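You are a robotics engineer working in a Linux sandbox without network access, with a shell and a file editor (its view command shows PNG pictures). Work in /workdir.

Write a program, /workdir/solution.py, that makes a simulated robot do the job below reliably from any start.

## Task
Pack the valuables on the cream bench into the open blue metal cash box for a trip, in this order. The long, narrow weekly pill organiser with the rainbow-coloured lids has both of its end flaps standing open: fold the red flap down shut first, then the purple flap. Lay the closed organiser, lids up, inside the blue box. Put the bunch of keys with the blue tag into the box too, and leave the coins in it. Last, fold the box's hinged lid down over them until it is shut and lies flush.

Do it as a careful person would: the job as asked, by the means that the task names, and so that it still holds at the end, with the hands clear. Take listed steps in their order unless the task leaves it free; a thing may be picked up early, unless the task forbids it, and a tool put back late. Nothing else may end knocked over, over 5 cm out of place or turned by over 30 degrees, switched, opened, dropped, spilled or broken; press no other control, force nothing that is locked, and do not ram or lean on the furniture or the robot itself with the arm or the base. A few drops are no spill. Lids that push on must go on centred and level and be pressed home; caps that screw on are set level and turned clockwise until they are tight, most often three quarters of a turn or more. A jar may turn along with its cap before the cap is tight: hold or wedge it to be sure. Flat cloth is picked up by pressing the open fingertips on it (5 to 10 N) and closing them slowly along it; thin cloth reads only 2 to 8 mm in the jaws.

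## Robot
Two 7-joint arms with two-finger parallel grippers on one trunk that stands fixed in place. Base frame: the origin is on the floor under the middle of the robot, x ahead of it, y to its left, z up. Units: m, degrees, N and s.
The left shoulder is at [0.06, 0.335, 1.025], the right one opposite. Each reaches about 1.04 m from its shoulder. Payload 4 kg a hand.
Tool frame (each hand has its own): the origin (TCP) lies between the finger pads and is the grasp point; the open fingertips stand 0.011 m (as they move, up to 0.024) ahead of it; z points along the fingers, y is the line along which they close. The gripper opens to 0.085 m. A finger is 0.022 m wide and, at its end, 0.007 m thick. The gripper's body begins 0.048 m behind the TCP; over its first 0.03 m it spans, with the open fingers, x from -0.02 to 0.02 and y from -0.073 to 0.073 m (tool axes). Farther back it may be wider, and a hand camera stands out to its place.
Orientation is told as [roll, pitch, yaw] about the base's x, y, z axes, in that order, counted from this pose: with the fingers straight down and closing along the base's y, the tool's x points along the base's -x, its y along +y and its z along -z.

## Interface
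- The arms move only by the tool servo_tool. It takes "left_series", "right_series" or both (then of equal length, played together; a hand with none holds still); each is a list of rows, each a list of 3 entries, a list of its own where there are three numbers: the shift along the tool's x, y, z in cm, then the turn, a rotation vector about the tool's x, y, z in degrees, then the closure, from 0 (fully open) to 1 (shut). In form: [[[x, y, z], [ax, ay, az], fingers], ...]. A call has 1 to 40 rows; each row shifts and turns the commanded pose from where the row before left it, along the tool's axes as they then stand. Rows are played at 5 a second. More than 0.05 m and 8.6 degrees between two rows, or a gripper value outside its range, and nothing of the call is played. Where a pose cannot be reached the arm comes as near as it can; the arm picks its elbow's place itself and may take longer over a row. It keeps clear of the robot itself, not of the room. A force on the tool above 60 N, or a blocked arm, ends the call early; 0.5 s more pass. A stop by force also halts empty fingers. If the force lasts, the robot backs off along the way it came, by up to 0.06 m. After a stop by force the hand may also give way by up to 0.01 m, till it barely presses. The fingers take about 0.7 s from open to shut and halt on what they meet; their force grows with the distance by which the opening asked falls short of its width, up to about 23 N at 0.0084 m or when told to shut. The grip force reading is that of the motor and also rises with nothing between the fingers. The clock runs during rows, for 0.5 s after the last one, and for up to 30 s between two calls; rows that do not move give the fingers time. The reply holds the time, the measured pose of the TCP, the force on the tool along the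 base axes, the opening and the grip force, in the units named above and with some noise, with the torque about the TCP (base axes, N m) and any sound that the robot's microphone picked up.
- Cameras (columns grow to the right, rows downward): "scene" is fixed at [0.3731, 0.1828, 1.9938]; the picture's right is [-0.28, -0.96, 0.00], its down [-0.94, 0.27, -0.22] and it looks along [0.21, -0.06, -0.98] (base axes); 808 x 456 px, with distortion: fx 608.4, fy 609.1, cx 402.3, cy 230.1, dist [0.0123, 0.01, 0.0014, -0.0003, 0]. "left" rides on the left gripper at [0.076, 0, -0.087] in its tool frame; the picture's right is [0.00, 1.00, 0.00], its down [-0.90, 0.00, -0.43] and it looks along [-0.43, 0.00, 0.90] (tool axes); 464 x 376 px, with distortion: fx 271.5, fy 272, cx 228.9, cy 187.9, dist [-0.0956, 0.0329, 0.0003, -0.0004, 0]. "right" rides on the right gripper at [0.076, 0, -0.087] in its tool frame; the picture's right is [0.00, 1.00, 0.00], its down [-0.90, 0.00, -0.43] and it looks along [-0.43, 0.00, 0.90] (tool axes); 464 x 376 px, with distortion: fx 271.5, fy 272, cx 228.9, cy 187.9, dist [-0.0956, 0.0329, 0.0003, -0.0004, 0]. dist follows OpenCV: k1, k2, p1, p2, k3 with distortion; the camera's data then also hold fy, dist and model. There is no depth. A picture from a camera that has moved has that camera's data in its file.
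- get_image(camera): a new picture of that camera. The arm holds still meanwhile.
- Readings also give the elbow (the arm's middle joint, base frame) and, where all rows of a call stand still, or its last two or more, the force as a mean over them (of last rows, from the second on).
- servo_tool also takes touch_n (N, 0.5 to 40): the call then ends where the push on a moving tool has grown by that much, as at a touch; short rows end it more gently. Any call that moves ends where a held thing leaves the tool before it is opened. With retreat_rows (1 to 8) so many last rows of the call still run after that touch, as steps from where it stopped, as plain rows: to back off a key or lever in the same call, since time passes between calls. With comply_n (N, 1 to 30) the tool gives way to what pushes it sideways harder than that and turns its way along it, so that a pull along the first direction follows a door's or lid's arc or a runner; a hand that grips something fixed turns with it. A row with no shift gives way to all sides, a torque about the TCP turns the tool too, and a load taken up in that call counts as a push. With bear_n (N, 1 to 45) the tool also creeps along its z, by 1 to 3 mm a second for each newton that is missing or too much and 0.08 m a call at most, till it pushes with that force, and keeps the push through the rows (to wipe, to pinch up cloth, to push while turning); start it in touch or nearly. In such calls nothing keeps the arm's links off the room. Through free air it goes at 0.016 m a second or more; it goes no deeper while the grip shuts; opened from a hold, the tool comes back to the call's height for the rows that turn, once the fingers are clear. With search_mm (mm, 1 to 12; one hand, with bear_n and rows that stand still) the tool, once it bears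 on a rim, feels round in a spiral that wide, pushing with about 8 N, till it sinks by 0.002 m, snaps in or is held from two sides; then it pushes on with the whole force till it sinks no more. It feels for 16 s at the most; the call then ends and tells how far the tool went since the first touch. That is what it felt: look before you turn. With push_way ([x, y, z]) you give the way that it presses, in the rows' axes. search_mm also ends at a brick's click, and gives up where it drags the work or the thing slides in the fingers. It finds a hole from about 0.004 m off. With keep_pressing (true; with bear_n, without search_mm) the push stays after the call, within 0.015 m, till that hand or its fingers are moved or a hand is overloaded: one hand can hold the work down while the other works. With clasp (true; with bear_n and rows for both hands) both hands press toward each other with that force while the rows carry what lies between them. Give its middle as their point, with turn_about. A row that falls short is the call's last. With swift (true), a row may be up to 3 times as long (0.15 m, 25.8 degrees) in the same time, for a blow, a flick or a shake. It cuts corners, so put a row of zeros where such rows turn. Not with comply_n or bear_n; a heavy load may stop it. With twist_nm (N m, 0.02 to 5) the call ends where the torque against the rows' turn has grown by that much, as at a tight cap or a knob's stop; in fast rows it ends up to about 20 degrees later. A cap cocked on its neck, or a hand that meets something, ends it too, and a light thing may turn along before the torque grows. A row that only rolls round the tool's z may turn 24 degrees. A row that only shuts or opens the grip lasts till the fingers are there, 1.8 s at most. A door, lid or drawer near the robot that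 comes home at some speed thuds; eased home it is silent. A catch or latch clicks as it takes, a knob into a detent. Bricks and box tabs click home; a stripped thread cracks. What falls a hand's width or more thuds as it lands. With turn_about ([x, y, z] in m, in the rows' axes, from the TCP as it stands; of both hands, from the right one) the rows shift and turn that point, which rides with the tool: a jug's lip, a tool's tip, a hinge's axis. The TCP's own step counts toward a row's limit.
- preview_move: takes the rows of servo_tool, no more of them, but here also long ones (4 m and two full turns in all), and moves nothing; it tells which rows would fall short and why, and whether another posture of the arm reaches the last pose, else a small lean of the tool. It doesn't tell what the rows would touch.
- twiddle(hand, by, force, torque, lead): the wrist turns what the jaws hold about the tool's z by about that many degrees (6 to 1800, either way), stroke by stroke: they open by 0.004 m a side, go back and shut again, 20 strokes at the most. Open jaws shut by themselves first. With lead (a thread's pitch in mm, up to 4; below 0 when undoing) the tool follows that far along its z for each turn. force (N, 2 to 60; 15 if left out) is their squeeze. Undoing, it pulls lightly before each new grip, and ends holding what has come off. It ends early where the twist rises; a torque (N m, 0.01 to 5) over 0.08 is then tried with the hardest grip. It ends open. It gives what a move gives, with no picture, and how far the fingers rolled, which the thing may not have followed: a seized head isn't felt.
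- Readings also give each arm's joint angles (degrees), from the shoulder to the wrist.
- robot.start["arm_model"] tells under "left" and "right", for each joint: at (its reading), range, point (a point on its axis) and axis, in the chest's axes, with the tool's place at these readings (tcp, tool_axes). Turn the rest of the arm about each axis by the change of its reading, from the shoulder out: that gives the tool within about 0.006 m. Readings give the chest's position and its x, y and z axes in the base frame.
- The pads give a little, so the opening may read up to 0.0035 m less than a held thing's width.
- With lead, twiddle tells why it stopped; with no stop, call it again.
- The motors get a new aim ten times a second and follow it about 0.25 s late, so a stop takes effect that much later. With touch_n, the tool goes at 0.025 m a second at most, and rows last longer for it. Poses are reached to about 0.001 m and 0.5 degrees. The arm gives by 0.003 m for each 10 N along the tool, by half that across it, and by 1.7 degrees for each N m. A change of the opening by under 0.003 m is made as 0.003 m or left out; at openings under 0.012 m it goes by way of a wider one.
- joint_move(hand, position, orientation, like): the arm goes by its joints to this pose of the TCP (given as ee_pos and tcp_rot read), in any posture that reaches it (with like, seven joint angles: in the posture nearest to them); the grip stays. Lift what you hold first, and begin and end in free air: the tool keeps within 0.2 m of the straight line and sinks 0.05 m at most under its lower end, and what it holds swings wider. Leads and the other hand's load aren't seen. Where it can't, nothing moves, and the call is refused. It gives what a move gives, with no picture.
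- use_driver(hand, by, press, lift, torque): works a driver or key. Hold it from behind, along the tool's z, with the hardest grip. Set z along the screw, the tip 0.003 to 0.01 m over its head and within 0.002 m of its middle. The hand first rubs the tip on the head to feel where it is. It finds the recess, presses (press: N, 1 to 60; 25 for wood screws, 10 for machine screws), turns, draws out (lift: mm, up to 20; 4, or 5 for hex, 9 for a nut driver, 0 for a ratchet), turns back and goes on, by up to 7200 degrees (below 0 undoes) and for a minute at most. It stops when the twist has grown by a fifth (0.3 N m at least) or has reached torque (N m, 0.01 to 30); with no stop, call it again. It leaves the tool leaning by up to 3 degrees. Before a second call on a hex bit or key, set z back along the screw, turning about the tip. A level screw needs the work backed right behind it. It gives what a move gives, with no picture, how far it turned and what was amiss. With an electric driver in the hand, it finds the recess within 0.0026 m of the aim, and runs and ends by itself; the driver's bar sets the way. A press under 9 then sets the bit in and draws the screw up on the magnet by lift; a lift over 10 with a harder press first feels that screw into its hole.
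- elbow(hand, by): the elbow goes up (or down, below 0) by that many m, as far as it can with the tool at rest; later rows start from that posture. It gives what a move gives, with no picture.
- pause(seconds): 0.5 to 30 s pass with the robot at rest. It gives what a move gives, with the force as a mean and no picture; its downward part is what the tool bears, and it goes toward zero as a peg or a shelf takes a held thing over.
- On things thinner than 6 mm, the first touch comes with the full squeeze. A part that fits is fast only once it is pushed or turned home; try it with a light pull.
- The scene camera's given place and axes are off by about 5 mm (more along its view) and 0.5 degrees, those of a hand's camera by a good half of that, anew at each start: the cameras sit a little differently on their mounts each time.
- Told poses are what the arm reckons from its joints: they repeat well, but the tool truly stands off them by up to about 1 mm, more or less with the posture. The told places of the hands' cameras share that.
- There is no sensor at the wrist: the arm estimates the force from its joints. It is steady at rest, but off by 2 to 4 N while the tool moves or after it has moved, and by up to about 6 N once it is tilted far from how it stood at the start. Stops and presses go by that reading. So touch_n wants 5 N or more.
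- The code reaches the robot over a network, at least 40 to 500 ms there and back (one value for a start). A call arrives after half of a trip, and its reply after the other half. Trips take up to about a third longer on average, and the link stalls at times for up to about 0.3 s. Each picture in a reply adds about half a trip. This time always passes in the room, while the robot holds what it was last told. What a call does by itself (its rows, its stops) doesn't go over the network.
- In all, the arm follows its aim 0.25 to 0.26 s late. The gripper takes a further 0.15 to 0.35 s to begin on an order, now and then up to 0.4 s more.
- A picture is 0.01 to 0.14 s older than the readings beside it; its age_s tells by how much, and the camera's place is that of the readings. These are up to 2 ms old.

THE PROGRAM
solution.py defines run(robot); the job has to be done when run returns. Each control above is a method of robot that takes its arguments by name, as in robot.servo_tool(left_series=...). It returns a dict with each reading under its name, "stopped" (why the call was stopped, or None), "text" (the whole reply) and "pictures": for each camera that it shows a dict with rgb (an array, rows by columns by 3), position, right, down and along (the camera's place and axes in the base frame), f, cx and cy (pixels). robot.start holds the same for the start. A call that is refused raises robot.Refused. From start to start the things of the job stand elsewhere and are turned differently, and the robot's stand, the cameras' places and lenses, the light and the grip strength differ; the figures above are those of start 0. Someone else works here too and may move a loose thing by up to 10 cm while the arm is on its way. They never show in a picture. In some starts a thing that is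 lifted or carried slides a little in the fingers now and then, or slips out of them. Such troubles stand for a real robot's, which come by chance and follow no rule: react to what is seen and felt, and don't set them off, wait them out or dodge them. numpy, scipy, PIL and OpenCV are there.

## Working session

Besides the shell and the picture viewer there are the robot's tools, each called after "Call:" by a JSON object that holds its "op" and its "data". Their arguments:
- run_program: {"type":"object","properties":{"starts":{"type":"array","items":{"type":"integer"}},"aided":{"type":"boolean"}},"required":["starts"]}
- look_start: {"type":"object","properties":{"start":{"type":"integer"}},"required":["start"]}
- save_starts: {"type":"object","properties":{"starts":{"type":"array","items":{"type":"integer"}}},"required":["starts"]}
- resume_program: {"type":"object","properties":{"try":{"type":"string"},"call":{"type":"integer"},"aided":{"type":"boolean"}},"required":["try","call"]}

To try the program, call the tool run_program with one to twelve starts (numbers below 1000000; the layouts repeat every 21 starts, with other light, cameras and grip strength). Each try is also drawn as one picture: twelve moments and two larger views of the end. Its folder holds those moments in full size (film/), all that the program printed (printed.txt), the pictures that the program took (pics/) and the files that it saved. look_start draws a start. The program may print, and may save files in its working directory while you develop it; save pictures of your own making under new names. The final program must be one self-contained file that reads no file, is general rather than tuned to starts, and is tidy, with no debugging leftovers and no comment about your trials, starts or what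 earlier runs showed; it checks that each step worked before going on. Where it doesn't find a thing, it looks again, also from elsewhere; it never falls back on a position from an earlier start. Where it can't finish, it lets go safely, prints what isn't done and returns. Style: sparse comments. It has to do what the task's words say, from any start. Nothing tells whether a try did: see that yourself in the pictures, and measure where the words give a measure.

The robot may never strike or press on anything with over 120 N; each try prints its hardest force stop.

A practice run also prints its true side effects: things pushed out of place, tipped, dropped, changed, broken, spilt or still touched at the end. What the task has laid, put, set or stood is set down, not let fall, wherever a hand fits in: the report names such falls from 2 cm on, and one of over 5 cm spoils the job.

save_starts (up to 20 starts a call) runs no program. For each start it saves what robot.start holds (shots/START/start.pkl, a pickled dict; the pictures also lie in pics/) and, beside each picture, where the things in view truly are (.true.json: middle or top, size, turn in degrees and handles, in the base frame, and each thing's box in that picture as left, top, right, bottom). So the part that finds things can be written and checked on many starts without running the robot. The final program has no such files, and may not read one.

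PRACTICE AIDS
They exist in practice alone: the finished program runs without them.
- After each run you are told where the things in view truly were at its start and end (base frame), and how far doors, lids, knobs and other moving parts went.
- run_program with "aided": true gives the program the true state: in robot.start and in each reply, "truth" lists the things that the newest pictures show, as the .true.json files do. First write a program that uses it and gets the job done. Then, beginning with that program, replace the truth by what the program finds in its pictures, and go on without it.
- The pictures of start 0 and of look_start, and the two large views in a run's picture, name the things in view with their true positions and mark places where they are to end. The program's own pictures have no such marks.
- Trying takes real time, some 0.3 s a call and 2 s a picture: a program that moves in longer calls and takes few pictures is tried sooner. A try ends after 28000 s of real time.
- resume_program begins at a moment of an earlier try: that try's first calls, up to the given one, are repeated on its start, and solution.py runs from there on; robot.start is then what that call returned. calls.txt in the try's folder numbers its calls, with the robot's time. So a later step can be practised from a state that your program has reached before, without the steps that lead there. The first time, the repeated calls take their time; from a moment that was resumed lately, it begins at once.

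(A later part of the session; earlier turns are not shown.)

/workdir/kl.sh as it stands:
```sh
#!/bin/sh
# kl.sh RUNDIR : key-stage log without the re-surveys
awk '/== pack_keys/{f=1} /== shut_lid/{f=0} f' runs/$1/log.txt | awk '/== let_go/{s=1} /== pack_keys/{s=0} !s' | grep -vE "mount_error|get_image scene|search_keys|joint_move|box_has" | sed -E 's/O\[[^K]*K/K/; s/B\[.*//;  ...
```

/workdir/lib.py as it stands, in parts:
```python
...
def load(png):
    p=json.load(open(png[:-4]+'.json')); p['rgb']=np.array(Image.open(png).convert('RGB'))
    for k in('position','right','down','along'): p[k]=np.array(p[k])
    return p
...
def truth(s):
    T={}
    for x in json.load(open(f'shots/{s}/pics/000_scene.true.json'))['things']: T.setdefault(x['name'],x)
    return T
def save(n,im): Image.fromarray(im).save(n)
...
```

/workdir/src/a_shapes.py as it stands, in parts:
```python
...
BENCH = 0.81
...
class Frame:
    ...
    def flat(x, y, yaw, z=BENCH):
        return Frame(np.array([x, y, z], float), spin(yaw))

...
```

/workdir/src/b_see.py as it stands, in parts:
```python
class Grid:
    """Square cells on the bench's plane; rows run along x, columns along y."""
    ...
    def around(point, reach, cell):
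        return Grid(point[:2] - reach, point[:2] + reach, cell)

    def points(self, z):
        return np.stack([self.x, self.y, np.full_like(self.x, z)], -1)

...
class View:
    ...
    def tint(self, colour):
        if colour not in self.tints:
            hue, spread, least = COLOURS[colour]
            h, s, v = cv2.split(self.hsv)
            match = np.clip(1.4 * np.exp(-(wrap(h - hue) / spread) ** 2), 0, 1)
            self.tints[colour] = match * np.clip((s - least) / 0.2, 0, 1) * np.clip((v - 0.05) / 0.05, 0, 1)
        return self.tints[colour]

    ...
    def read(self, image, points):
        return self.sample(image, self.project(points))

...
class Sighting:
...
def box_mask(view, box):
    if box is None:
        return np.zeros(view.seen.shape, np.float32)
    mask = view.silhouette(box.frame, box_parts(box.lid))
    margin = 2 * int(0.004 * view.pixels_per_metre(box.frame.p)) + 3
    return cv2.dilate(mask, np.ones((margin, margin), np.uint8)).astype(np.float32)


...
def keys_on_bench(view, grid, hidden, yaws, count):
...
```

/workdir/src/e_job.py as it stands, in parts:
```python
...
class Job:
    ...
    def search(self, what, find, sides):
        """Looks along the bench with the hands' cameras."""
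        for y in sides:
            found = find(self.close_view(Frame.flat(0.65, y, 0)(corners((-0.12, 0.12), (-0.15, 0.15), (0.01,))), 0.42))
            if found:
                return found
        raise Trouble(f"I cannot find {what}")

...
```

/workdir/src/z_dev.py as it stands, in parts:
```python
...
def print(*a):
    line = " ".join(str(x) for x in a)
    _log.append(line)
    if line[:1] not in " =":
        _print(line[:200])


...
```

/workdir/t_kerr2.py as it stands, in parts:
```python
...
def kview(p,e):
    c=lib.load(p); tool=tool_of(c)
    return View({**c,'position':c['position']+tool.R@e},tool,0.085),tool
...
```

```bash
cd /workdir && ./kl.sh 026_start103 | head -90; cat t_plan.py | head -50
```

```text
== pack_keys
  [52] t110 l n21 tn- [0.328, 0.451, 1.099] F [0.1, 1.7, -0.3] w 0.0853  
    choose: right [0.688, -0.559, 0.954] yaw -120 lean [-11.0, -11.0] d0.676 bend 78-78 wind 257/257 
  [56] t121 r n15 tn- [0.688, -0.558, 0.954] F [1.1, 0.5, 1.0] w 0.0853  
  [57] get_image right  K[0.727, -0.519, 0.813] 34.0 t0 
    find_keys: q0.86 [0.728, -0.518, 0.81] yaw 36.0 ERR [1.0, 0.5] 2.0 
    choose: right [0.728, -0.518, 0.822] yaw -54 lean [-0.0, -0.0] d0.716 bend 80-91 wind 315/313 
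  [59] t131 r n16 tn- [0.728, -0.517, 0.899] F [1.7, 0.3, -0.1] w 0.0853  
  [60] get_image right  K[0.727, -0.519, 0.813] 34.0 t0 
    find_keys: q0.77 [0.727, -0.516, 0.81] yaw 36.0 ERR [0.0, 2.5] 2.0 
  [61] t141 r n16 tn8 [0.727, -0.516, 0.822] F [2.4, 0.4, -0.1] w 0.0853  
  [62] t142 r n1 tn- [0.728, -0.516, 0.827] F [2.4, 0.5, 4.2] w 0.0699  
  [63] t144 r n3 tn- [0.727, -0.515, 0.847] F [1.8, 0.6, -0.7] w 0.0699  
    choose: right [0.672, -0.093, 0.835] yaw -22 lean [-6.0, 0.0] d0.655 bend 65-73 wind 301/299 
  [65] t152 r n33 tn- [0.713, -0.409, 1.052] F [1.7, 0.6, -0.2] w 0.0 stopped in row 14 (right hand): the held thing left the tool thud
While putting the keys into the box: the right hand did not arrive (stopped in row 14 (right hand): the held thing left the tool; the commanded pose i
== pack_keys
  [75] t172 r n15 tn- [0.33, -0.45, 1.099] F [2.8, -0.5, -0.8] w 0.0848  
    choose: right [0.709, -0.42, 0.954] yaw -150 lean [-11.0, -11.0] d0.650 bend 71-71 wind 212/212 
  [78] t181 r n15 tn- [0.709, -0.42, 0.955] F [1.4, -0.1, 1.2] w 0.0848  
  [79] get_image right  K[0.752, -0.381, 0.813] 37.0 t0 
    find_keys: q0.82 [0.754, -0.38, 0.81] yaw 40.0 ERR [2.0, 0.5] 3.0 
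    choose: right [0.754, -0.38, 0.822] yaw 130 lean [-0.0, -0.0] d0.719 bend 81-92 wind 128/125 
  [81] t190 r n18 tn- [0.755, -0.379, 0.902] F [-1.5, 2.2, 5.1] w 0.0848  
  [82] get_image right  K[0.752, -0.381, 0.813] 37.0 t0 
    find_keys: q0.73 [0.755, -0.38, 0.81] yaw 38.0 ERR [3.0, 0.5] 1.0 
  [83] t196 r n16 tn8 [0.759, -0.379, 0.89] F [1.4, 0.6, 0.6] w 0.0848 stopped in row 6 (right hand): TOUCH 
While putting the keys into the box: the fingers met something on their way down.
== pack_keys
  [92] t217 r n15 tn- [0.33, -0.453, 1.102] F [1.3, 0.5, 0.0] w 0.0848  
    choose: right [0.709, -0.414, 0.955] yaw 180 lean [-11.0, -11.0] d0.650 bend 70-70 wind 182/182 
  [95] t226 r n15 tn- [0.709, -0.415, 0.956] F [1.6, 0.1, 1.3] w 0.0848  
  [96] get_image right  K[0.752, -0.381, 0.813] 37.0 t0 
    find_keys: q0.83 [0.754, -0.38, 0.81] yaw 38.0 ERR [1.5, 0.5] 1.0 
    choose: right [0.754, -0.38, 0.822] yaw -40 lean [-0.0, -0.0] d0.719 bend 81-92 wind 318/315 
  [98] t236 r n31 tn- [0.753, -0.381, 0.898] F [1.3, 0.0, 0.8] w 0.0848  
  [99] get_image right  K[0.752, -0.381, 0.813] 37.0 t0 
    find_keys: q0.77 [0.752, -0.38, 0.81] yaw 42.0 ERR [-0.5, 0.5] 5.0 
  [100] t244 r n17 tn8 [0.751, -0.382, 0.822] F [1.7, 0.8, 0.1] w 0.0848  
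  [101] t246 r n1 tn- [0.752, -0.381, 0.828] F [1.5, 1.3, 5.2] w 0.0647  
  [102] t247 r n3 tn- [0.75, -0.381, 0.848] F [1.0, 0.5, -1.8] w 0.0647  
    choose: right [0.655, -0.13, 0.835] yaw -22 lean [-6.0, 0.0] d0.627 bend 61-69 wind 301/298 
  [104] t255 r n27 tn- [0.715, -0.286, 1.081] F [1.0, -0.9, 0.1] w 0.0 stopped in row 15 (right hand): the held thing left the tool thud
While putting the keys into the box: the right hand did not arrive (stopped in row 15 (right hand): the held thing left the tool; the commanded pose i
== pack_keys
  [114] t276 r n15 tn- [0.33, -0.45, 1.099] F [2.7, 1.1, -1.5] w 0.0853  
    choose: right [0.664, -0.355, 0.954] yaw -150 lean [-11.0, -11.0] d0.598 bend 62-62 wind 204/204 
  [117] t285 r n14 tn- [0.664, -0.354, 0.954] F [2.3, -0.3, -1.0] w 0.0853  
  [118] get_image right  K[0.71, -0.317, 0.813] 31.0 t180 
    find_keys: q0.83 [0.709, -0.317, 0.81] yaw 30.0 ERR [-1.0, 0.5] -1.0 
    choose: right [0.711, -0.322, 0.825] yaw 108 lean [6.0, -19.0] d0.712 bend 84-93 wind 110/109 
  [120] t294 r n24 tn- [0.717, -0.341, 0.877] F [2.0, -0.5, 0.5] w 0.0853  
  [121] get_image right  K[0.71, -0.317, 0.813] 31.0 t180 
    find_keys: q0.78 [0.711, -0.32, 0.81] yaw 30.0 ERR [1.0, -2.5] -1.0 
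  [122] t302 r n12 tn8 [0.714, -0.325, 0.825] F [1.7, 1.2, 0.5] w 0.0853  
  [123] t304 r n1 tn- [0.715, -0.326, 0.835] F [-1.1, 0.2, 12.3] w 0.0445  
While putting the keys into the box: the fingers did not close on it.
== pack_keys
  [136] t331 r n15 tn- [0.33, -0.451, 1.1] F [1.0, -0.1, -0.7] w 0.0848  
    choose: right [0.657, -0.376, 0.937] yaw -150 lean [-21.0, -21.0] d0.542 bend 43-43 wind 222/222 
  [139] t340 r n14 tn- [0.658, -0.376, 0.937] F [1.5, -1.4, 0.4] w 0.0848  
  [140] get_image right  K[0.725, -0.314, 0.813] 28.0 t180 
    find_keys: q0.81 [0.726, -0.312, 0.81] yaw 26.0 ERR [0.5, 2.0] -2.0 
    choose: right [0.727, -0.318, 0.825] yaw 104 lean [5.0, -19.0] d0.719 bend 85-95 wind 106/105 
  [142] t350 r n23 tn- [0.732, -0.337, 0.876] F [1.3, -0.3, -0.1] w 0.0848  
  [143] get_image right  K[0.725, -0.314, 0.813] 28.0 t180 
    find_keys: q0.79 [0.728, -0.315, 0.81] yaw 24.0 ERR [2.5, -1.0] -4.0 
  [144] t357 r n12 tn8 [0.729, -0.321, 0.825] F [1.6, 0.2, -0.5] w 0.0848  
  [145] t360 r n1 tn- [0.731, -0.322, 0.835] F [-0.8, -0.5, 10.3] w 0.0447  
While putting the keys into the box: the fingers did not close on it.
== pack_keys
  [157] t385 r n15 tn- [0.33, -0.45, 1.101] F [1.7, -0.5, -0.9] w 0.0853  
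    choose: right [0.675, -0.373, 0.937] yaw -150 lean [-21.0, -21.0] d0.557 bend 45-45 wind 221/221 
  [160] t395 r n14 tn- [0.675, -0.375, 0.938] F [1.7, -1.0, 0.3] w 0.0853  
  [161] get_image right  K[0.741, -0.313, 0.813] 27.0 t180 
    find_keys: q0.80 [0.741, -0.311, 0.81] yaw 24.0 ERR [0.0, 2.5] -3.0 
    choose: right [0.742, -0.314, 0.824] yaw 102 lean [2.0, -10.0] d0.714 bend 81-90 wind 99/97 
  [163] t404 r n18 tn- [0.744, -0.324, 0.878] F [1.6, 0.0, -0.1] w 0.0853  
  [164] get_image right  K[0.741, -0.313, 0.813] 27.0 t180 
    find_keys: q0.73 [0.742, -0.312, 0.81] yaw 22.0 ERR [1.0, 0.5] -5.0 
  [165] t412 r n12 tn8 [0.744, -0.319, 0.842] F [2.2, -0.2, -0.1] w 0.0853 stopped in row 11 (right hand): TOUCH 
While putting the keys into the box: the fingers met something on their way down.
== pack_keys
  [175] t438 r n15 tn- [0.33, -0.45, 1.1] F [2.5, -0.4, -0.2] w 0.0853  
    choose: right [0.675, -0.373, 0.937] yaw -150 lean [-21.0, -21.0] d0.557 bend 45-45 wind 221/221 
  [178] t447 r n14 tn- [0.675, -0.374, 0.937] F [1.9, 0.0, 0.1] w 0.0853  
  [179] get_image right  K[0.741, -0.313, 0.813] 27.0 t180 
    find_keys: q0.80 [0.741, -0.312, 0.81] yaw 24.0 ERR [0.0, 1.5] -3.0 
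    choose: right [0.742, -0.315, 0.824] yaw 102 lean [2.0, -10.0] d0.714 bend 81-90 wind 99/97 
  [181] t457 r n18 tn- [0.743, -0.324, 0.878] F [0.9, 0.2, -1.1] w 0.0853  
import sys,time,glob,pickle,os
exec(''.join(open(f).read() for f in sorted(glob.glob('src/[a-e]_*.py'))))
import lib
class R:
    Refused=KeyError
    def preview_move(s,**k): return {'text':'every row is in reach'}
def make(s):
    r=R(); r.start=lib.start(s); T=lib.truth(s)
    j=Job(r)
    for h in j.hands:
        h.aim=h.pose=Frame(REST*[1,h.outward,1],tool_axes(180+23*h.outward)); h.joints=[0,0,0,0,0,0,0]
    O=T['weekly pill box'];B=T['cash box'];K=T['bunch of keys']
    j.box=Sighting(Frame.flat(*B['top'][:2],B['yaw']),1,105.)
    j.organiser=Frame.flat(*O['centre'][:2],O['yaw'])
    k=Frame.flat(*K['centre'][:2],K['yaw']); j.keys=k
    fn=f'v/clutter{s}.pkl'
    if not os.path.exists(fn):
        v=View(r.start['pictures']['scene']); pickle.dump(Clutter(v,find_box(v),find_organiser(v).frame),open(fn,'wb'))
    j.clutter=pickle.load(open(fn,'rb'))
    return j
```

```bash
cd /workdir && grep -n -B6 -A6 "60 N\|above" runs/026_start107/log.txt | cut -c1-230 | head -50; echo ------; grep -n -B12 -A3 "^While" runs/026_start66/log.txt | cut -c1-230 | head -50
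```

```text
31-  [14] t47 l n21 tn9 [0.701, 0.391, 0.885] F [-0.1, -1.0, 1.4] w 0.0 j [-9, 44, -24, 84, 57, 49, 110]  
32-  [15] t52 l n21 tn9 [0.75, 0.467, 0.87] F [1.0, -1.3, 0.0] w 0.0 j [-15, 51, -25, 73, 56, 48, 121]  
33-  [16] t54 l n4 tn- [0.75, 0.467, 0.866] F [1.4, -1.0, 0.7] w 0.0 j [-15, 51, -24, 73, 56, 48, 121]  
34-  [17] t55 l n4 tn- [0.75, 0.466, 0.864] F [1.2, -1.9, 3.8] w 0.0 j [-15, 52, -24, 73, 56, 48, 120]  
35-  [18] t56 l n4 tn- [0.75, 0.466, 0.863] F [0.4, -1.8, 7.1] w 0.0 j [-15, 52, -24, 74, 57, 47, 120]  
36-  [19] t58 l n4 tn- [0.751, 0.467, 0.862] F [-1.7, -1.5, 12.7] w 0.0 j [-15, 52, -24, 74, 57, 47, 120]  
37:  [20] t59 l n4 tn- [0.752, 0.468, 0.861] F [0.7, -1.6, 0.7] w 0.0 j [-15, 52, -24, 74, 57, 46, 119] stopped in row 4 (left hand): the force on the tool passed its limit at 60 N (the readings are from after the stop) click
38-  [21] t60 l n1 tn- [0.75, 0.466, 0.869] F [0.8, -0.4, -0.1] w 0.0 j [-15, 51, -24, 74, 57, 47, 120]  
39-    press: top 0.0241 clicked True (0.0s)
40-  [22] t61 l n3 tn- [0.728, 0.444, 0.922] F [1.1, -0.1, -0.6] w 0.0 j [-14, 44, -26, 76, 54, 51, 121]  
41-== fold_flap 6
42-    choose: left [0.6, 0.552, 0.867] yaw 117 lean [-0.0, -0.0] d0.602 bend 65-73 wind 118/113 (0.3s)
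43-  [24] t66 l n16 tn- [0.563, 0.495, 0.951] F [1.1, -0.5, 0.1] w 0.0 j [-30, 35, -21, 78, 13, 68, 72]  
------
19-    mount_error: [ 1.7 -0.7  2.6] (0.9s)
20-    fit_organiser: q1.00 lid 0.0 [0.721, 0.434, 0.81] yaw -141.4 tilt 0.0 ERR [-1.8, 1.1] 0.6 (0.2s)
21-    fit_organiser: q0.38 lid 0.0 [0.706, 0.452, 0.81] yaw -136.7 tilt 0.0 ERR [-17.4, 19.4] 5.3 (0.3s)
22-    fit_organiser: q0.99 lid 0.0 [0.721, 0.434, 0.81] yaw -141.4 tilt 0.0 ERR [-1.8, 1.1] 0.6 (0.2s)
23-    flap_stands: True (0.0s)
24-    flap_stands: True (0.0s)
25-    survey: box q0.95 lid 104.0 [0.717, -0.048, 0.81] yaw -88.7 tilt 0.0 ERR [0.4, 1.7] 0.3 scene_error [-9.5  0.7  0. ] (10.0s)
26-== fold_flap 0
27-    choose: left [0.781, 0.496, 0.867] yaw -111 lean [-15.0, 0.0] d0.713 bend 63-82 wind 247/246 (0.5s)
28-  [12] t36 l n10 tn- [0.794, 0.437, 0.99] F [-0.6, -0.5, 0.1] w 0.0 j [-14, 58, -23, 28, 18, 81, -65]  
29-  [13] get_image left  O[0.723, 0.433, 0.821] -142.0 t0 K[0.714, -0.382, 0.813] -84.0 t0 B[0.717, -0.05, 0.836] -89.0 t0 mon110.0 sun110.0 cas105.0
30-    fit_organiser: q0.45 lid 0.0 [0.722, 0.433, 0.81] yaw -141.3 tilt 0.0 ERR [-0.8, 0.2] 0.7 (0.2s)
31:While shutting the red flap: the organiser has moved.
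32-== let_go
33-  [14] t40 l n17 tn- [0.329, 0.45, 1.1] F [-0.1, -1.0, -0.1] w 0.0 j [-48, -2, -23, 98, -1, 83, -43]  
34-  [15] get_image scene  O[0.723, 0.433, 0.821] -142.0 t0 K[0.714, -0.382, 0.813] -84.0 t0 B[0.717, -0.05, 0.836] -89.0 t0 mon110.0 sun110.0 cas105.0
```

```bash
cd /workdir && ls shots/19/pics runs/026_start103 && python3 -c "
import lib
T=lib.truth(19)
for k,v in T.items(): print(k,{a:b for a,b in v.items() if a in('centre','top','size','yaw')})
" && cat t_mc.py
```

```text
runs/026_start103:
calls.txt
film
film.png
log.txt
pics
printed.txt
solution.py

shots/19/pics:
000_left.json
000_left.png
000_left.true.json
000_right.json
000_right.png
000_right.true.json
000_scene.json
000_scene.png
000_scene.true.json
monday lid of the pill box {'centre': [0.689, 0.263, 0.858]}
sunday lid of the pill box {'centre': [0.513, 0.292, 0.858]}
weekly pill box {'centre': [0.605, 0.304, 0.821], 'size': [0.21, 0.04, 0.022], 'yaw': 171.0}
cash box {'top': [0.618, -0.116, 0.814], 'size': [0.229, 0.147], 'yaw': -112.0}
bunch of keys {'centre': [0.727, -0.519, 0.813], 'size': [0.07, 0.064, 0.007], 'yaw': 34.0}
cash box lid {'centre': [0.739, -0.165, 0.944]}
saturday lid of the pill box {'centre': [0.547, 0.318, 0.834]}
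friday lid of the pill box {'centre': [0.576, 0.313, 0.834]}
thursday lid of the pill box {'centre': [0.606, 0.308, 0.834]}
wednesday lid of the pill box {'centre': [0.635, 0.303, 0.834]}
coin {'centre': [0.593, -0.138, 0.815], 'size': [0.024, 0.024, 0.002], 'yaw': 158.0}
tuesday lid of the pill box {'centre': [0.664, 0.298, 0.834]}
exec(open('t_p1.py').read().split('for s in range')[0])
from multiprocessing import Pool
def one(a):
    s,seed=a; rng=np.random.default_rng(seed); j=make(s); j.standing=set(); j.organiser=organiser_beds(j.box.frame)[0]; room=j.room()
    for _ in range(100):
        k=j.keys.shifted(spin(rng.uniform(0,360))[:,0]*rng.uniform(0.05,0.10))
        P=k(KEY_BALLS[:,:3])
        if block_gaps(wall_blocks(j.box),P).min()>0.015 and j.clutter.distance(P).min()>0.0 and P[:,0].min()>j.clutter.line-0.275 and not j.in_box(k.p): break
    c,t,f=best(j,with_view(key_grips(k), room, k(KEY_TOPS), 1.0),[(room, hand_balls(.085), 0.012)] * 2)
    return s,c,t,k.p[:2].round(2),round(k.yaw),j.box.frame.local(k.p)[:2].round(2),round(float(j.clutter.distance(k.p)),2)
with Pool(8) as p: R_=p.map(one,[(s,s*100+i) for s in range(21) for i in range(24)])
C=np.array([r[1] for r in R_]); print(len(C),[(t,(C>t).sum()) for t in (1.5,3,5,50)])
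for r in R_:
    if r[1]>3: print(r[0],*r[2:])
```

View /workdir/shots/19/pics/000_scene.png

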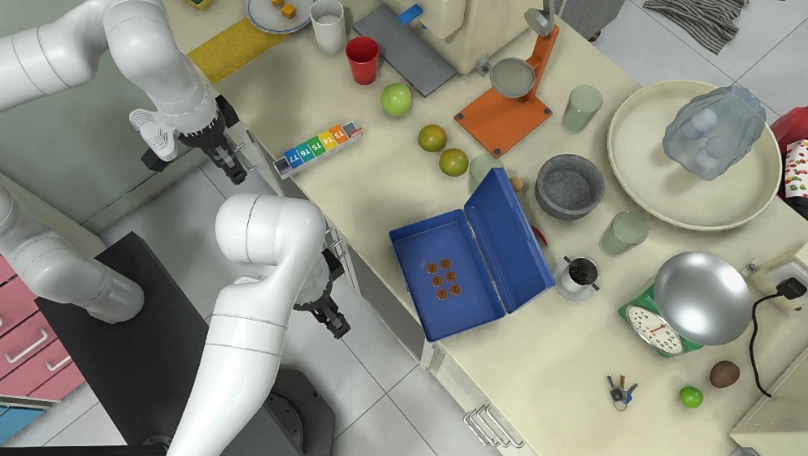

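```bash
cd /workdir && cp -r src src_v3 && cat > t_moved.py <<'E'
import re,glob,numpy as np
for d in sorted(glob.glob('runs/0[12]*_start*')):
    try: L=open(d+'/log.txt').read().split('\n')
    except: continue
    out=[];last={}
    stage=''
    for l in L:
        if l.startswith('=='): stage=l[3:]
        if 'get_image' not in l: continue
        for k in 'OKB':
            m=re.search(k+r'\[([-\d.]+), ([-\d.]+), ([-\d.]+)\] ([-\d.]+)',l)
            if not m: continue
            p=np.array([float(x) for x in m.groups()])
            if k in last and np.hypot(*(p-last[k])[:2])>0.02 and abs(p[2]-last[k][2])<0.002 and np.hypot(*(p-last[k])[:2])<0.12:
                out.append(f'{k} {stage} {last[k][[0,1,3]].tolist()}->{p[[0,1,3]].tolist()}')
            last[k]=p
    if out: print(d,out)
E
python3 t_moved.py; cat t_p1.py | head -20
```

```text
runs/013_start0 ['K recover [0.651, -0.506, -156.0]->[0.663, -0.488, 171.0]', 'K recover [0.671, -0.486, 156.0]->[0.651, -0.42, 4.0]']
runs/013_start1 ['K recover [0.583, -0.424, -95.0]->[0.583, -0.34, -83.0]']
runs/013_start2 ['K recover [0.677, -0.266, 128.0]->[0.719, -0.239, 129.0]', 'K recover [0.719, -0.239, 129.0]->[0.76, -0.214, 129.0]']
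runs/016_start0 ['K let_go [0.651, -0.506, -156.0]->[0.697, -0.584, -156.0]']
runs/016_start2 ['K let_go [0.669, -0.273, 155.0]->[0.6, -0.309, 152.0]']
runs/016_start3 ['O let_go [0.719, 0.238, 164.0]->[0.708, 0.166, 162.0]']
runs/020_start9 ['K let_go [0.6, -0.484, -13.0]->[0.617, -0.556, -14.0]']
runs/024_start15 ['O let_go [0.585, 0.353, 46.0]->[0.632, 0.391, 46.0]', 'K let_go [0.574, -0.234, 56.0]->[0.564, -0.294, 56.0]']
runs/024_start29 ['O let_go [0.729, 0.227, -88.0]->[0.74, 0.285, -88.0]', 'K let_go [0.709, -0.308, 16.0]->[0.721, -0.366, 17.0]']
runs/026_start102 ['K let_go [0.612, -0.262, -70.0]->[0.602, -0.24, -11.0]', 'K let_go [0.602, -0.24, -11.0]->[0.61, -0.329, -14.0]']
runs/026_start103 ['K let_go [0.752, -0.381, 37.0]->[0.71, -0.317, 31.0]']
exec(open('t_plan.py').read())
def best(j,options,stages,hands=None):
    out=[]
    for hand in hands or j.hands:
        C=np.array([hand.cost(room,[f[k] for _,f in options],b,be) for k,(room,b,be) in enumerate(stages)])
        c=C.max(0)+[p for p,_ in options]
        i=np.argmin(c); f=options[i][1]; y,l=yaw_and_lean(f[-1].R)
        g=min((block_gaps(room.blocks,f[k](b[:,:3]))-b[:,3]).min() for k,(room,b,be) in enumerate(stages))
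        out.append((c[i],'%s %.1f L%2.0f g%2.0f'%(hand.side[0],c[i],np.linalg.norm(l),g*1000),f))
    return min(out,key=lambda x:x[0])
for s in range(21):
    j=make(s); line='%2d'%s
    shut=hand_balls(0)
    for cell in (0,6):
        whole,rest=j.room(),j.room(organiser=False,but_flap=cell)
        o=with_view(flap_folds(j.organiser,cell),whole,j.organiser(LID_TOPS),2.0)
        line+=' |F '+best(j,o,[(whole, shut, 0.02), (whole, shut, 0.0)] + [(rest, shut, 0.02)] * 5)[1]
        j.standing.discard(cell)
    free=j.room(organiser=False)
    o=with_view(organiser_carries(j.organiser, organiser_beds(j.box.frame)), free, j.organiser(LID_TOPS), 1.0)
```

```bash
cd /workdir && ./kl.sh 026_start109 | head -60; grep search_keys runs/026_start109/log.txt | cut -c1-400; ls runs/026_start109/pics | tr '\n' ' '
```

```text
== pack_keys
  [48] t116 l n20 tn- [0.331, 0.451, 1.101] F [-0.2, 1.0, 0.4] w 0.0848  
    choose: right [0.704, -0.497, 0.954] yaw -150 lean [-11.0, -11.0] d0.667 bend 75-75 wind 220/220 
  [52] t129 r n15 tn- [0.705, -0.495, 0.954] F [0.2, 1.4, -1.0] w 0.0852  
  [53] get_image right  K[0.737, -0.461, 0.813] -106.0 t0 
    find_keys: q0.81 [0.887, -0.527, 0.81] yaw 2.0 ERR [150.0, -66.0] 108.0 
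While putting the keys into the box: no hand has room for the next move.
== pack_keys
  [69] t181 l n19 tn- [0.33, 0.449, 1.099] F [0.5, -1.6, -0.4] w 0.0848  
    choose: right [0.691, -0.465, 0.954] yaw 180 lean [-15.0, 0.0] d0.611 bend 61-61 wind 176/176 
  [72] t191 r n14 tn- [0.692, -0.464, 0.956] F [0.4, 1.4, 0.8] w 0.0852  
  [73] get_image right  K[0.737, -0.461, 0.813] -106.0 t0 
    find_keys: q0.79 [0.737, -0.462, 0.81] yaw -104.0 ERR [0.0, -1.0] 2.0 
    choose: right [0.736, -0.461, 0.823] yaw -26 lean [-4.0, 2.0] d0.680 bend 69-77 wind 332/331 
  [75] t201 r n22 tn- [0.731, -0.456, 0.899] F [1.6, 0.0, -0.3] w 0.0852  
  [76] get_image right  K[0.737, -0.461, 0.813] -106.0 t0 
    find_keys: q0.83 [0.737, -0.458, 0.81] yaw -104.0 ERR [0.0, 3.0] 2.0 
  [77] t210 r n16 tn8 [0.736, -0.454, 0.824] F [0.4, -0.6, 0.0] w 0.0852  
  [78] t212 r n1 tn- [0.739, -0.452, 0.836] F [1.9, 3.9, 11.8] w 0.0444  
While putting the keys into the box: the fingers did not close on it.
== pack_keys
  [97] t257 l n19 tn- [0.329, 0.45, 1.098] F [0.0, -1.9, -0.6] w 0.0848  
    choose: right [0.708, -0.499, 0.954] yaw -120 lean [-11.0, -11.0] d0.671 bend 76-76 wind 251/251 
  [100] t267 r n15 tn- [0.708, -0.499, 0.956] F [0.0, 0.3, 0.5] w 0.0852  
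  [101] get_image right  K[0.736, -0.461, 0.813] -90.0 t0 
    find_keys: q0.86 [0.737, -0.462, 0.81] yaw -90.0 ERR [1.0, -0.5] 0.0 
    choose: right [0.737, -0.462, 0.822] yaw 180 lean [-0.0, -0.0] d0.712 bend 79-90 wind 183/181 
  [103] t276 r n16 tn- [0.737, -0.462, 0.898] F [1.9, 1.3, 1.0] w 0.0852  
  [104] get_image right  K[0.736, -0.461, 0.813] -90.0 t0 
    find_keys: q0.73 [0.739, -0.458, 0.81] yaw -90.0 ERR [3.0, 2.5] 0.0 
  [105] t284 r n16 tn8 [0.738, -0.458, 0.823] F [0.5, 1.0, 0.1] w 0.0852  
  [106] t286 r n1 tn- [0.739, -0.458, 0.826] F [0.6, 1.7, 4.5] w 0.07  
  [107] t289 r n3 tn- [0.739, -0.458, 0.847] F [1.7, 0.4, -0.4] w 0.07  
    choose: right [0.587, -0.002, 0.834] yaw -167 lean [6.0, -0.0] d0.677 bend 77-86 wind 151/150 
  [109] t297 r n23 tn- [0.586, -0.001, 0.901] F [0.5, -0.2, -0.8] w 0.07  
  [111] t303 r n21 tn5 [0.587, -0.001, 0.832] F [2.6, 1.2, 0.7] w 0.07 stopped in row 20 (right hand): TOUCH 
  [112] t304 r n1 tn- [0.586, -0.002, 0.832] F [1.8, 0.0, 0.4] w 0.0848  
  [113] t306 r n5 tn- [0.586, -0.002, 0.903] F [1.4, -0.5, -0.2] w 0.0848  
    choose: right [0.611, -0.038, 0.968] yaw -120 lean [11.0, -11.0] d0.697 bend 94-94 wind 208/208 
  [115] t309 r n9 tn- [0.61, -0.038, 0.967] F [1.1, -0.8, -0.9] w 0.0848  
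  [116] get_image right  K[0.582, -0.003, 0.817] -76.0 t0 
    find_keys_in_box: q0.71 [0.594, -0.002, 0.816] yaw -40.0 ERR [12.2, 0.6] 36.0 
    search_keys: ['[0.74, -0.465, 0.81] yaw -105.0 tilt 0.0 ERR [3.0, -4.0] 1.0'] (5.1s)
    search_keys: ['[0.74, -0.465, 0.81] yaw -105.0 tilt 0.0 ERR [3.0, -4.0] 1.0'] (4.7s)
    search_keys: ['[0.74, -0.462, 0.81] yaw -90.0 tilt 0.0 ERR [4.0, -1.5] 0.0'] (5.0s)
000_left.json 000_left.png 000_right.json 000_right.png 000_scene.json 000_scene.png 004_scene.json 004_scene.png 008_right.json 008_right.png 013_left.json 013_left.png 017_left.json 017_left.png 032_left.json 032_left.png 046_left.json 046_left.png 053_scene.json 053_scene.png 054_left.json 054_left.png 062_left.json 062_left.png 066_scene.json 066_scene.png 070_right.json 070_right.png 073_scene.json 073_scene.png 077_right.json 077_right.png 082_left.json 082_left.png 086_left.json 086_left.png 089_left.json 089_left.png 092_scene.json 092_scene.png 096_right.json 096_right.png 100_right.json 100_right.png 110_scene.json 110_scene.png 113_left.json 113_left.png 117_left.json 117_left.png 120_left.json 120_left.png 123_left.json 123_left.png 126_scene.json 126_scene.png 129_right.json 129_right.png 133_right.json 133_right.png 140_scene.json 140_scene.png 146_right.json 146_right.png 150_scene.json 150_scene.png 166_scene.json 166_scene.png 
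```

```bash
cd /workdir && grep -h search_keys runs/02[0-6]_start*/log.txt | sed -E "s/ yaw [-0-9.]+ tilt 0.0//g; s/, 0.81\]/]/g" | cut -c17-220 | awk -F"', '" '{print NF, $0}' | sort | awk '$1>1' | head -40
```

```text
2  ['[0.573, -0.43] ERR [7.5, 7.0] 5.0', '[0.448, 0.147] ERR [-117.5, 584.5] 80.0'] (5.2s)
2  ['[0.575, -0.238] ERR [1.0, -3.5] 4.0', '[0.723, 0.728] ERR [148.5, 961.5] 19.0'] (3.4s)
2  ['[0.605, -0.298] ERR [3.0, 0.5] -1.0', '[0.728, 0.64] ERR [125.5, 938.0] 104.0'] (5.1s)
2  ['[0.608, -0.585] ERR [2.5, -7.0] 1.0', '[0.718, 0.633] ERR [112.5, 1210.5] -14.0'] (3.3s)
2  ['[0.653, -0.498] ERR [1.5, 8.5] 6.0', '[0.768, 0.643] ERR [116.5, 1148.5] -129.0'] (4.9s)
2  ['[0.655, -0.42] ERR [-1.0, 2.0] 4.0', '[0.733, 0.722] ERR [76.5, 1144.5] 34.0'] (3.5s)
2  ['[0.708, -0.308] ERR [-1.5, 0.5] -1.0', '[0.5, 0.595] ERR [-209.0, 903.0] -121.0'] (3.4s)
2  ['[0.715, -0.52] ERR [-12.0, -1.0] -4.0', '[0.435, 0.752] ERR [-292.0, 1271.5] -79.0'] (3.3s)
3  ['[0.448, 0.1] ERR [-210.5, 145.0] -97.0', '[0.448, -0.05] ERR [-210.5, -5.0] -112.0', '[0.448, 0.605] ERR [-210.5, 650.0] -142.0'] (4.9s)
3  ['[0.568, -0.23] ERR [0.5, -1.0] 6.0', '[0.448, 0.097] ERR [-119.5, 326.5] 6.0', '[0.448, -0.047] ERR [-119.5, 181.5] -9.0'] (5.2s)
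3  ['[0.57, -0.233] ERR [3.0, -3.5] 6.0', '[0.448, 0.1] ERR [-119.5, 329.0] 6.0', '[0.653, 0.095] ERR [85.5, 324.0] 111.0'] (3.9s)
3  ['[0.57, -0.23] ERR [3.0, -1.0] 6.0', '[0.443, 0.107] ERR [-124.5, 336.5] 6.0', '[0.44, -0.057] ERR [-127.0, 171.5] -39.0'] (3.5s)
3  ['[0.663, -0.53] ERR [6.8, 5.0] 9.0', '[0.445, 0.117] ERR [-210.7, 652.5] -156.0', '[0.463, 0.595] ERR [-193.2, 1130.0] -126.0'] (4.4s)
3  ['[0.7, -0.322] ERR [-10.0, -5.5] -1.0', '[0.44, -0.445] ERR [-270.0, -128.0] -166.0', '[0.435, 0.778] ERR [-275.0, 1094.5] -91.0'] (4.4s)
3  ['[0.735, -0.318] ERR [-6.0, -4.5] 3.0', '[0.428, 0.775] ERR [-313.5, 1088.0] -177.0', '[0.43, 0.425] ERR [-311.0, 738.0] 138.0'] (5.1s)
3  ['[0.745, -0.388] ERR [-7.0, -6.5] 8.0', '[0.44, -0.445] ERR [-312.0, -64.0] -172.0', '[0.435, 0.778] ERR [-317.0, 1158.5] -97.0'] (5.5s)
4  ['[0.718, -0.32] ERR [-7.5, -6.0] 2.0', '[0.718, 0.625] ERR [-7.5, 939.0] 47.0', '[0.43, 0.425] ERR [-295.0, 739.0] 137.0', '[0.433, 0.77] ERR [-292.5, 1084.0] 17.0'] (5.5s)
4  ['[0.735, -0.318] ERR [-6.0, -4.5] 3.0', '[0.718, 0.625] ERR [-23.5, 938.0] 48.0', '[0.43, 0.425] ERR [-311.0, 738.0] 138.0', '[0.433, 0.77] ERR [-308.5, 1083.0] 18.0'] (5.4s)
4  ['[0.735, -0.318] ERR [-6.0, -4.5] 3.0', '[0.718, 0.625] ERR [-23.5, 938.0] 48.0', '[0.43, 0.425] ERR [-311.0, 738.0] 138.0', '[0.433, 0.77] ERR [-308.5, 1083.0] 18.0'] (5.6s)
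4  ['[0.735, -0.318] ERR [-6.0, -4.5] 3.0', '[0.718, 0.625] ERR [-23.5, 938.0] 48.0', '[0.43, 0.425] ERR [-311.0, 738.0] 138.0', '[0.433, 0.77] ERR [-308.5, 1083.0] 18.0'] (5.6s)
4  ['[0.748, -0.388] ERR [-4.5, -6.5] 8.0', '[0.718, 0.625] ERR [-34.5, 1006.0] 38.0', '[0.43, 0.425] ERR [-322.0, 806.0] 128.0', '[0.433, 0.77] ERR [-319.5, 1151.0] 8.0'] (5.0s)
```

```bash
cd /workdir && python3 -c "
from PIL import Image
ims=[Image.open('runs/026_start109/pics/%s.png'%n).convert('RGB') for n in ('070_right','096_right','100_right','133_right')]
W=Image.new('RGB',(464*2,376*2))
for i,m in enumerate(ims): W.paste(m,(464*(i%2),376*(i//2)))
W.save('v/c109.png')"
```

```text
(no output)
```

View /workdir/v/c109.png

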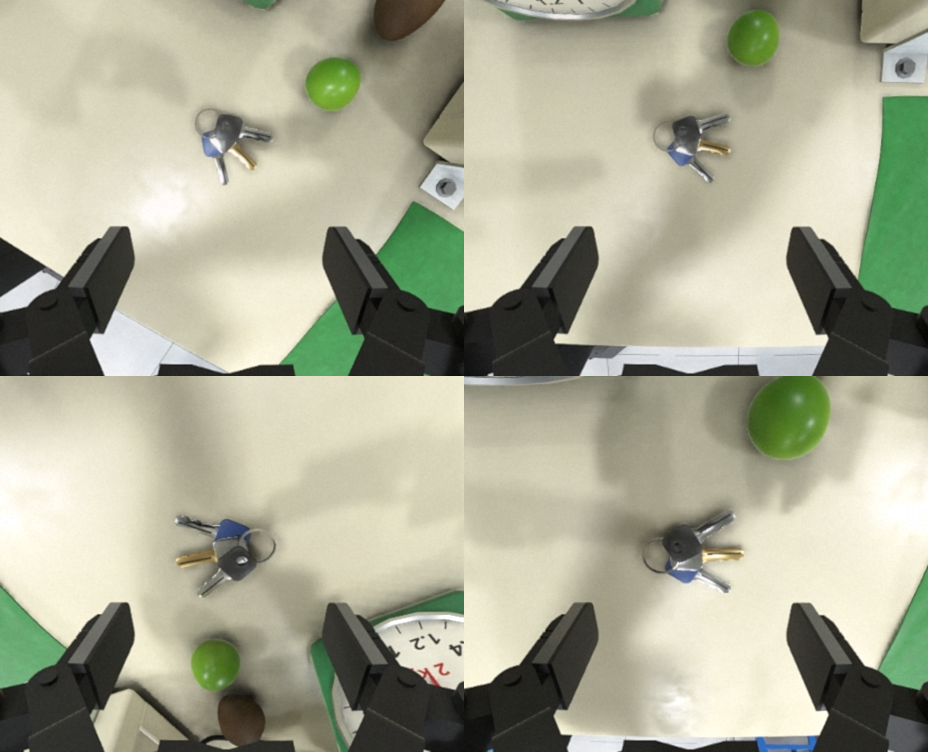

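```bash
cd /workdir && cat t_kerr.py; cat t_kerr3.py
```

```text
exec(open('t_inbox.py').read().split("def cases")[0])
def logpics(d):
    lines=open(d+'/log.txt').read().split('\n')
    pics=sorted((p for p in glob.glob(d+'/pics/*.png') if not p.split('/')[-1].startswith('000')),key=lambda p:int(p.split('/')[-1].split('_')[0]))
    n=0
    for i,l in enumerate(lines):
        if 'get_image' not in l: continue
        n+=1
        nxt=[]
        for x in lines[i+1:]:
            if x.startswith('  ['): break
            nxt.append(x)
        if n<=len(pics): yield pics[n-1],l,nxt,lines[:i]
def tool_of(c):
    A=np.array([c['right'],c['down'],c['along']])
    T=np.array([[0,1,0],[-0.90,0,-0.43],[-0.43,0,0.90]]); T/=np.linalg.norm(T,axis=1)[:,None]
    Rm=A.T@T; return Frame(c['position']-Rm@CAMERA,Rm)
if __name__=='__main__':
  rows=[]
  for d in sorted(glob.glob('runs/02[0-9]_start*')):
    if not os.path.exists(d+'/log.txt'): continue
    for p,l,nxt,_ in logpics(d):
        for x in nxt:
            m=re.search(r'(find_keys|fit_organiser): q(\S+) .*ERR \[([^\]]*)\] (\S+)',x)
            if m and 'scene' not in l:
                e=np.array(eval(m.group(3))+(0,)); 
                if np.abs(e).max()>9 or float(m.group(2))<0.68: continue
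                k='K' if m.group(1)=='find_keys' else 'O'
                t=re.search(k+r'\[([^\]]*)\] (\S+) t(\S+)',l); P=np.array(eval(t.group(1)))
                if float(t.group(3))>2 or P[2]>0.822: continue
                c=lib.load(p); tool=tool_of(c); ray=P-c['position']
                rows.append((k,d,e,float(m.group(4)),float(t.group(2)),tool.R,ray)); break
  for k in 'KO':
    for near in (True,False):
        R_=[r for r in rows if r[0]==k and (np.linalg.norm(r[6])<0.2)==near]
        et=np.array([r[2]@r[5] for r in R_]); ek=np.array([r[2]@spin(r[4]) for r in R_])
        print(k,'near' if near else 'far',len(R_),'tool mean',et.mean(0).round(2),'sd',et.std(0).round(2),'thing mean',ek.mean(0).round(2),'sd',ek.std(0).round(2),'base',np.mean([r[2] for r in R_],0).round(2),'yaw',np.mean([r[3] for r in R_]).round(2),np.std([r[3] for r in R_]).round(2))
    R_=[r for r in rows if r[0]==k]
    A=np.vstack([np.hstack([r[5][:2,:2],spin(r[4])[:2,:2],np.eye(2),(r[6][:2]/-r[6][2])[:,None]]) for r in R_]); b=np.concatenate([r[2][:2] for r in R_])
    w=np.linalg.lstsq(A,b,rcond=None)[0]; print(' tool xy, thing xy, base xy, height',w.round(2),'rms',b.std().round(2),'->',(A@w-b).std().round(2))
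exec(open('t_kerr2.py').read().split("if __name__=='__main__':\n  D")[0])
D=pickle.load(open('v/keys.pkl','rb'))
crops=[];ups=[]
xs=np.arange(-0.05,0.05,0.0004); X,Y=np.meshgrid(xs,-xs)
for p,e,K,yaw,tilt,B,byaw in D:
    v,tool=kview(p,e)
    P=Frame.flat(*K[:2],yaw,0.813)(np.stack([X,Y,0*X],-1))
    im=cv2.remap(v.rgb,*v.project(P).astype(np.float32).transpose(2,0,1),cv2.INTER_CUBIC).clip(0,1)
    crops.append((im,tilt,np.linalg.norm(v.eye-K)<0.2))
def over_(im):
    im=(im*255).astype(np.uint8).copy()
    f=lambda q:np.round((np.asarray(q)*[1,-1]+0.05)/0.0004).astype(np.int32)
    cv2.polylines(im,[f(KEY_HEADS)],True,(255,0,255),1)
    cv2.circle(im,tuple(int(t) for t in f(KEY_PIVOT)),int(0.0125/0.0004),(255,0,255),1)
    for a in KEY_FAN:
        blade = np.array([(0.025, -0.004), (0.054, -0.0035), (0.054, 0.0035), (0.025, 0.004)])
        cv2.polylines(im,[f(KEY_PIVOT + blade @ spin(a)[:2, :2].T)],True,(255,0,255),1)
    return im
near=[c[0] for c in crops if c[2] and c[1]<5]; far=[c[0] for c in crops if not c[2] and c[1]<5]; fl=[c[0] for c in crops if c[1]>170]
u=lambda im:(im*255).astype(np.uint8)
ims=[u(np.mean(near,0)),over_(np.mean(near,0)),u(np.mean(far,0)),over_(np.mean(far,0)),over_(np.mean(fl,0))]+[u(c) for c in near[::4][:10]]+[u(c) for c in far[::8][:5]]
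lib.save('v/kmean.png',lib.grid(ims,5))
```

```bash
cd /workdir && cat t_kerr2.py; cat > t_tag.py <<'E'
exec(open('t_kerr2.py').read().split("if __name__=='__main__':\n  D")[0])
from multiprocessing import Pool
D=pickle.load(open('v/keys.pkl','rb'))
def tag(view,frame):
    g=Grid.around(frame.p,0.028,0.001)
    return (view.read(view.tint('blue'),g.points(BENCH+0.004))>0.3).sum()
def one(a):
    p,e,K,yaw,tilt,B,byaw=a
    v,tool=kview(p,e); box=Sighting(Frame.flat(*B[:2],byaw),1,105.)
    hidden=box_mask(v,box)
    rough=keys_on_bench(v,Grid.around(np.array(K),0.17,0.002),hidden,np.arange(0,360,10),4)
    return p,tilt,[(round(float(np.linalg.norm(r.frame.p[:2]-K[:2])),3),round(r.quality,2),int(tag(v,r.frame))) for r in rough]
with Pool(2) as P: R_=P.map(one,D)
T=sorted((t,q,p,tl) for p,tl,c in R_ for d,q,t in c if d<0.015); F=sorted((q,t,d,p) for p,tl,c in R_ for d,q,t in c if d>=0.015 and q>0.55)
print(len(D),len(T),'true lowest tags',T[:8],'\n pct',np.percentile([t[0] for t in T],[5,25,50,95]),'q',np.percentile([t[1] for t in T],[0,5,50]))
print('false',len(F)); [print(f) for f in F[-25:]]
E
time python3 t_tag.py
```

```text
exec(open('t_kerr.py').read().split("if __name__")[0])
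def dataset():
  D=[]
  for d in sorted(glob.glob('runs/02[0-9]_start*')):
    if not os.path.exists(d+'/log.txt'): continue
    L=open(d+'/log.txt').read().split('\n')
    me=lambda x:np.array([float(v) for v in re.search(r'\[(.*?)\]',x).group(1).split()])/1000
    M={'left':np.zeros(3),'right':np.zeros(3)}
    if 'mount_error' in L[0]: M={'left':me(L[0]),'right':me(L[1])}
    for p,l,nxt,_ in logpics(d):
        side='left' if 'left' in l else 'right' if 'right' in l else None
        if not side: continue
        for x in nxt:
            if 'mount_error' in x: M[side]=me(x)
        if any('find_keys:' in x for x in nxt):
            t=re.search(r'K\[([^\]]*)\] (\S+) t(\S+)',l); b=re.search(r'B\[([^\]]*)\] (\S+)',l)
            D.append((p,M[side].copy(),np.array(eval(t.group(1))),float(t.group(2)),float(t.group(3)),np.array(eval(b.group(1))),float(b.group(2))))
  return D
def kview(p,e):
    c=lib.load(p); tool=tool_of(c)
    return View({**c,'position':c['position']+tool.R@e},tool,0.085),tool
if __name__=='__main__':
  D=dataset(); pickle.dump(D,open('v/keys.pkl','wb'))
  from multiprocessing import Pool
  def one(a):
    (p,e,K,yaw,tilt,B,byaw),dz=a
    v,tool=kview(p,e); box=Sighting(Frame.flat(*B[:2],byaw),1,105.)
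    v.eye=v.eye+dz*UP
    s=keys_on_bench(v,Grid.around(K,0.065,0.001),box_mask(v,box),yaw+np.arange(-8,9,2),1)[0]
    er=(s.frame.p-K)*[1000,1000,0]
    return np.r_[er@tool.R,er@spin(yaw),er,wrap(s.frame.yaw-yaw),s.quality,np.linalg.norm(v.eye-K)<0.2]
  with Pool(os.cpu_count()) as P:
    for dz in (0,0.002,0.004,0.006):
        r=np.array(P.map(one,[(x,dz) for x in D])); r=r[r[:,10]>0.66]
        for near in (1,0):
            q=r[r[:,11]==near]; print(dz,near,len(q),'tool',q[:,:2].mean(0).round(2),'keys',q[:,3:5].mean(0).round(2),'base',q[:,6:8].mean(0).round(2),'rms',np.sqrt((q[:,6:8]**2).sum(1).mean()).round(2),'max',np.hypot(q[:,6],q[:,7]).max().round(1),'yaw',q[:,9].mean().round(1),'q',q[:,10].mean().round(3))
85 81 true lowest tags [(76, 0.83, 'runs/026_start66/pics/093_right.png', 0.0), (77, 0.84, 'runs/026_start87/pics/074_right.png', 0.0), (85, 0.69, 'runs/026_start87/pics/078_right.png', 0.0), (88, 0.8, 'runs/021_start18/pics/090_right.png', 0.0), (89, 0.72, 'runs/024_start29/pics/134_right.png', 0.0), (90, 0.69, 'runs/026_start66/pics/096_right.png', 0.0), (90, 0.75, 'runs/026_start101/pics/075_right.png', 0.0), (92, 0.75, 'runs/026_start102/pics/127_right.png', 0.0)] 
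 pct [ 89. 119. 143. 742.] q [0.69 0.71 0.78]
false 136
(0.69, 0, 0.173, 'runs/026_start109/pics/129_right.png')
(0.69, 0, 0.177, 'runs/021_start15/pics/073_right.png')
(0.69, 0, 0.186, 'runs/021_start20/pics/070_right.png')
(0.69, 129, 0.169, 'runs/026_start103/pics/100_right.png')
(0.7, 0, 0.188, 'runs/021_start19/pics/072_right.png')
(0.7, 0, 0.211, 'runs/026_start105/pics/082_right.png')
(0.7, 46, 0.095, 'runs/026_start102/pics/075_right.png')
(0.71, 0, 0.073, 'runs/026_start103/pics/077_right.png')
(0.71, 0, 0.118, 'runs/026_start106/pics/079_right.png')
(0.71, 0, 0.177, 'runs/024_start15/pics/106_right.png')
(0.71, 0, 0.217, 'runs/026_start103/pics/149_right.png')
(0.71, 337, 0.158, 'runs/026_start102/pics/131_right.png')
(0.72, 0, 0.185, 'runs/026_start104/pics/074_right.png')
(0.72, 0, 0.186, 'runs/026_start103/pics/073_right.png')
(0.72, 0, 0.191, 'runs/021_start19/pics/076_right.png')
(0.72, 0, 0.215, 'runs/021_start15/pics/077_right.png')
(0.72, 0, 0.218, 'runs/024_start29/pics/134_right.png')
(0.75, 0, 0.167, 'runs/026_start109/pics/100_right.png')
(0.76, 0, 0.19, 'runs/026_start103/pics/077_right.png')
(0.76, 0, 0.218, 'runs/024_start29/pics/130_right.png')
(0.77, 0, 0.168, 'runs/026_start109/pics/070_right.png')
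(0.78, 0, 0.156, 'runs/026_start103/pics/103_right.png')
(0.78, 0, 0.19, 'runs/026_start103/pics/145_right.png')
(0.78, 0, 0.218, 'runs/025_start6/pics/099_right.png')
(0.79, 0, 0.184, 'runs/020_start14/pics/073_right.png')
real	1m32.808s
user	2m56.660s
sys	0m0.725s
```

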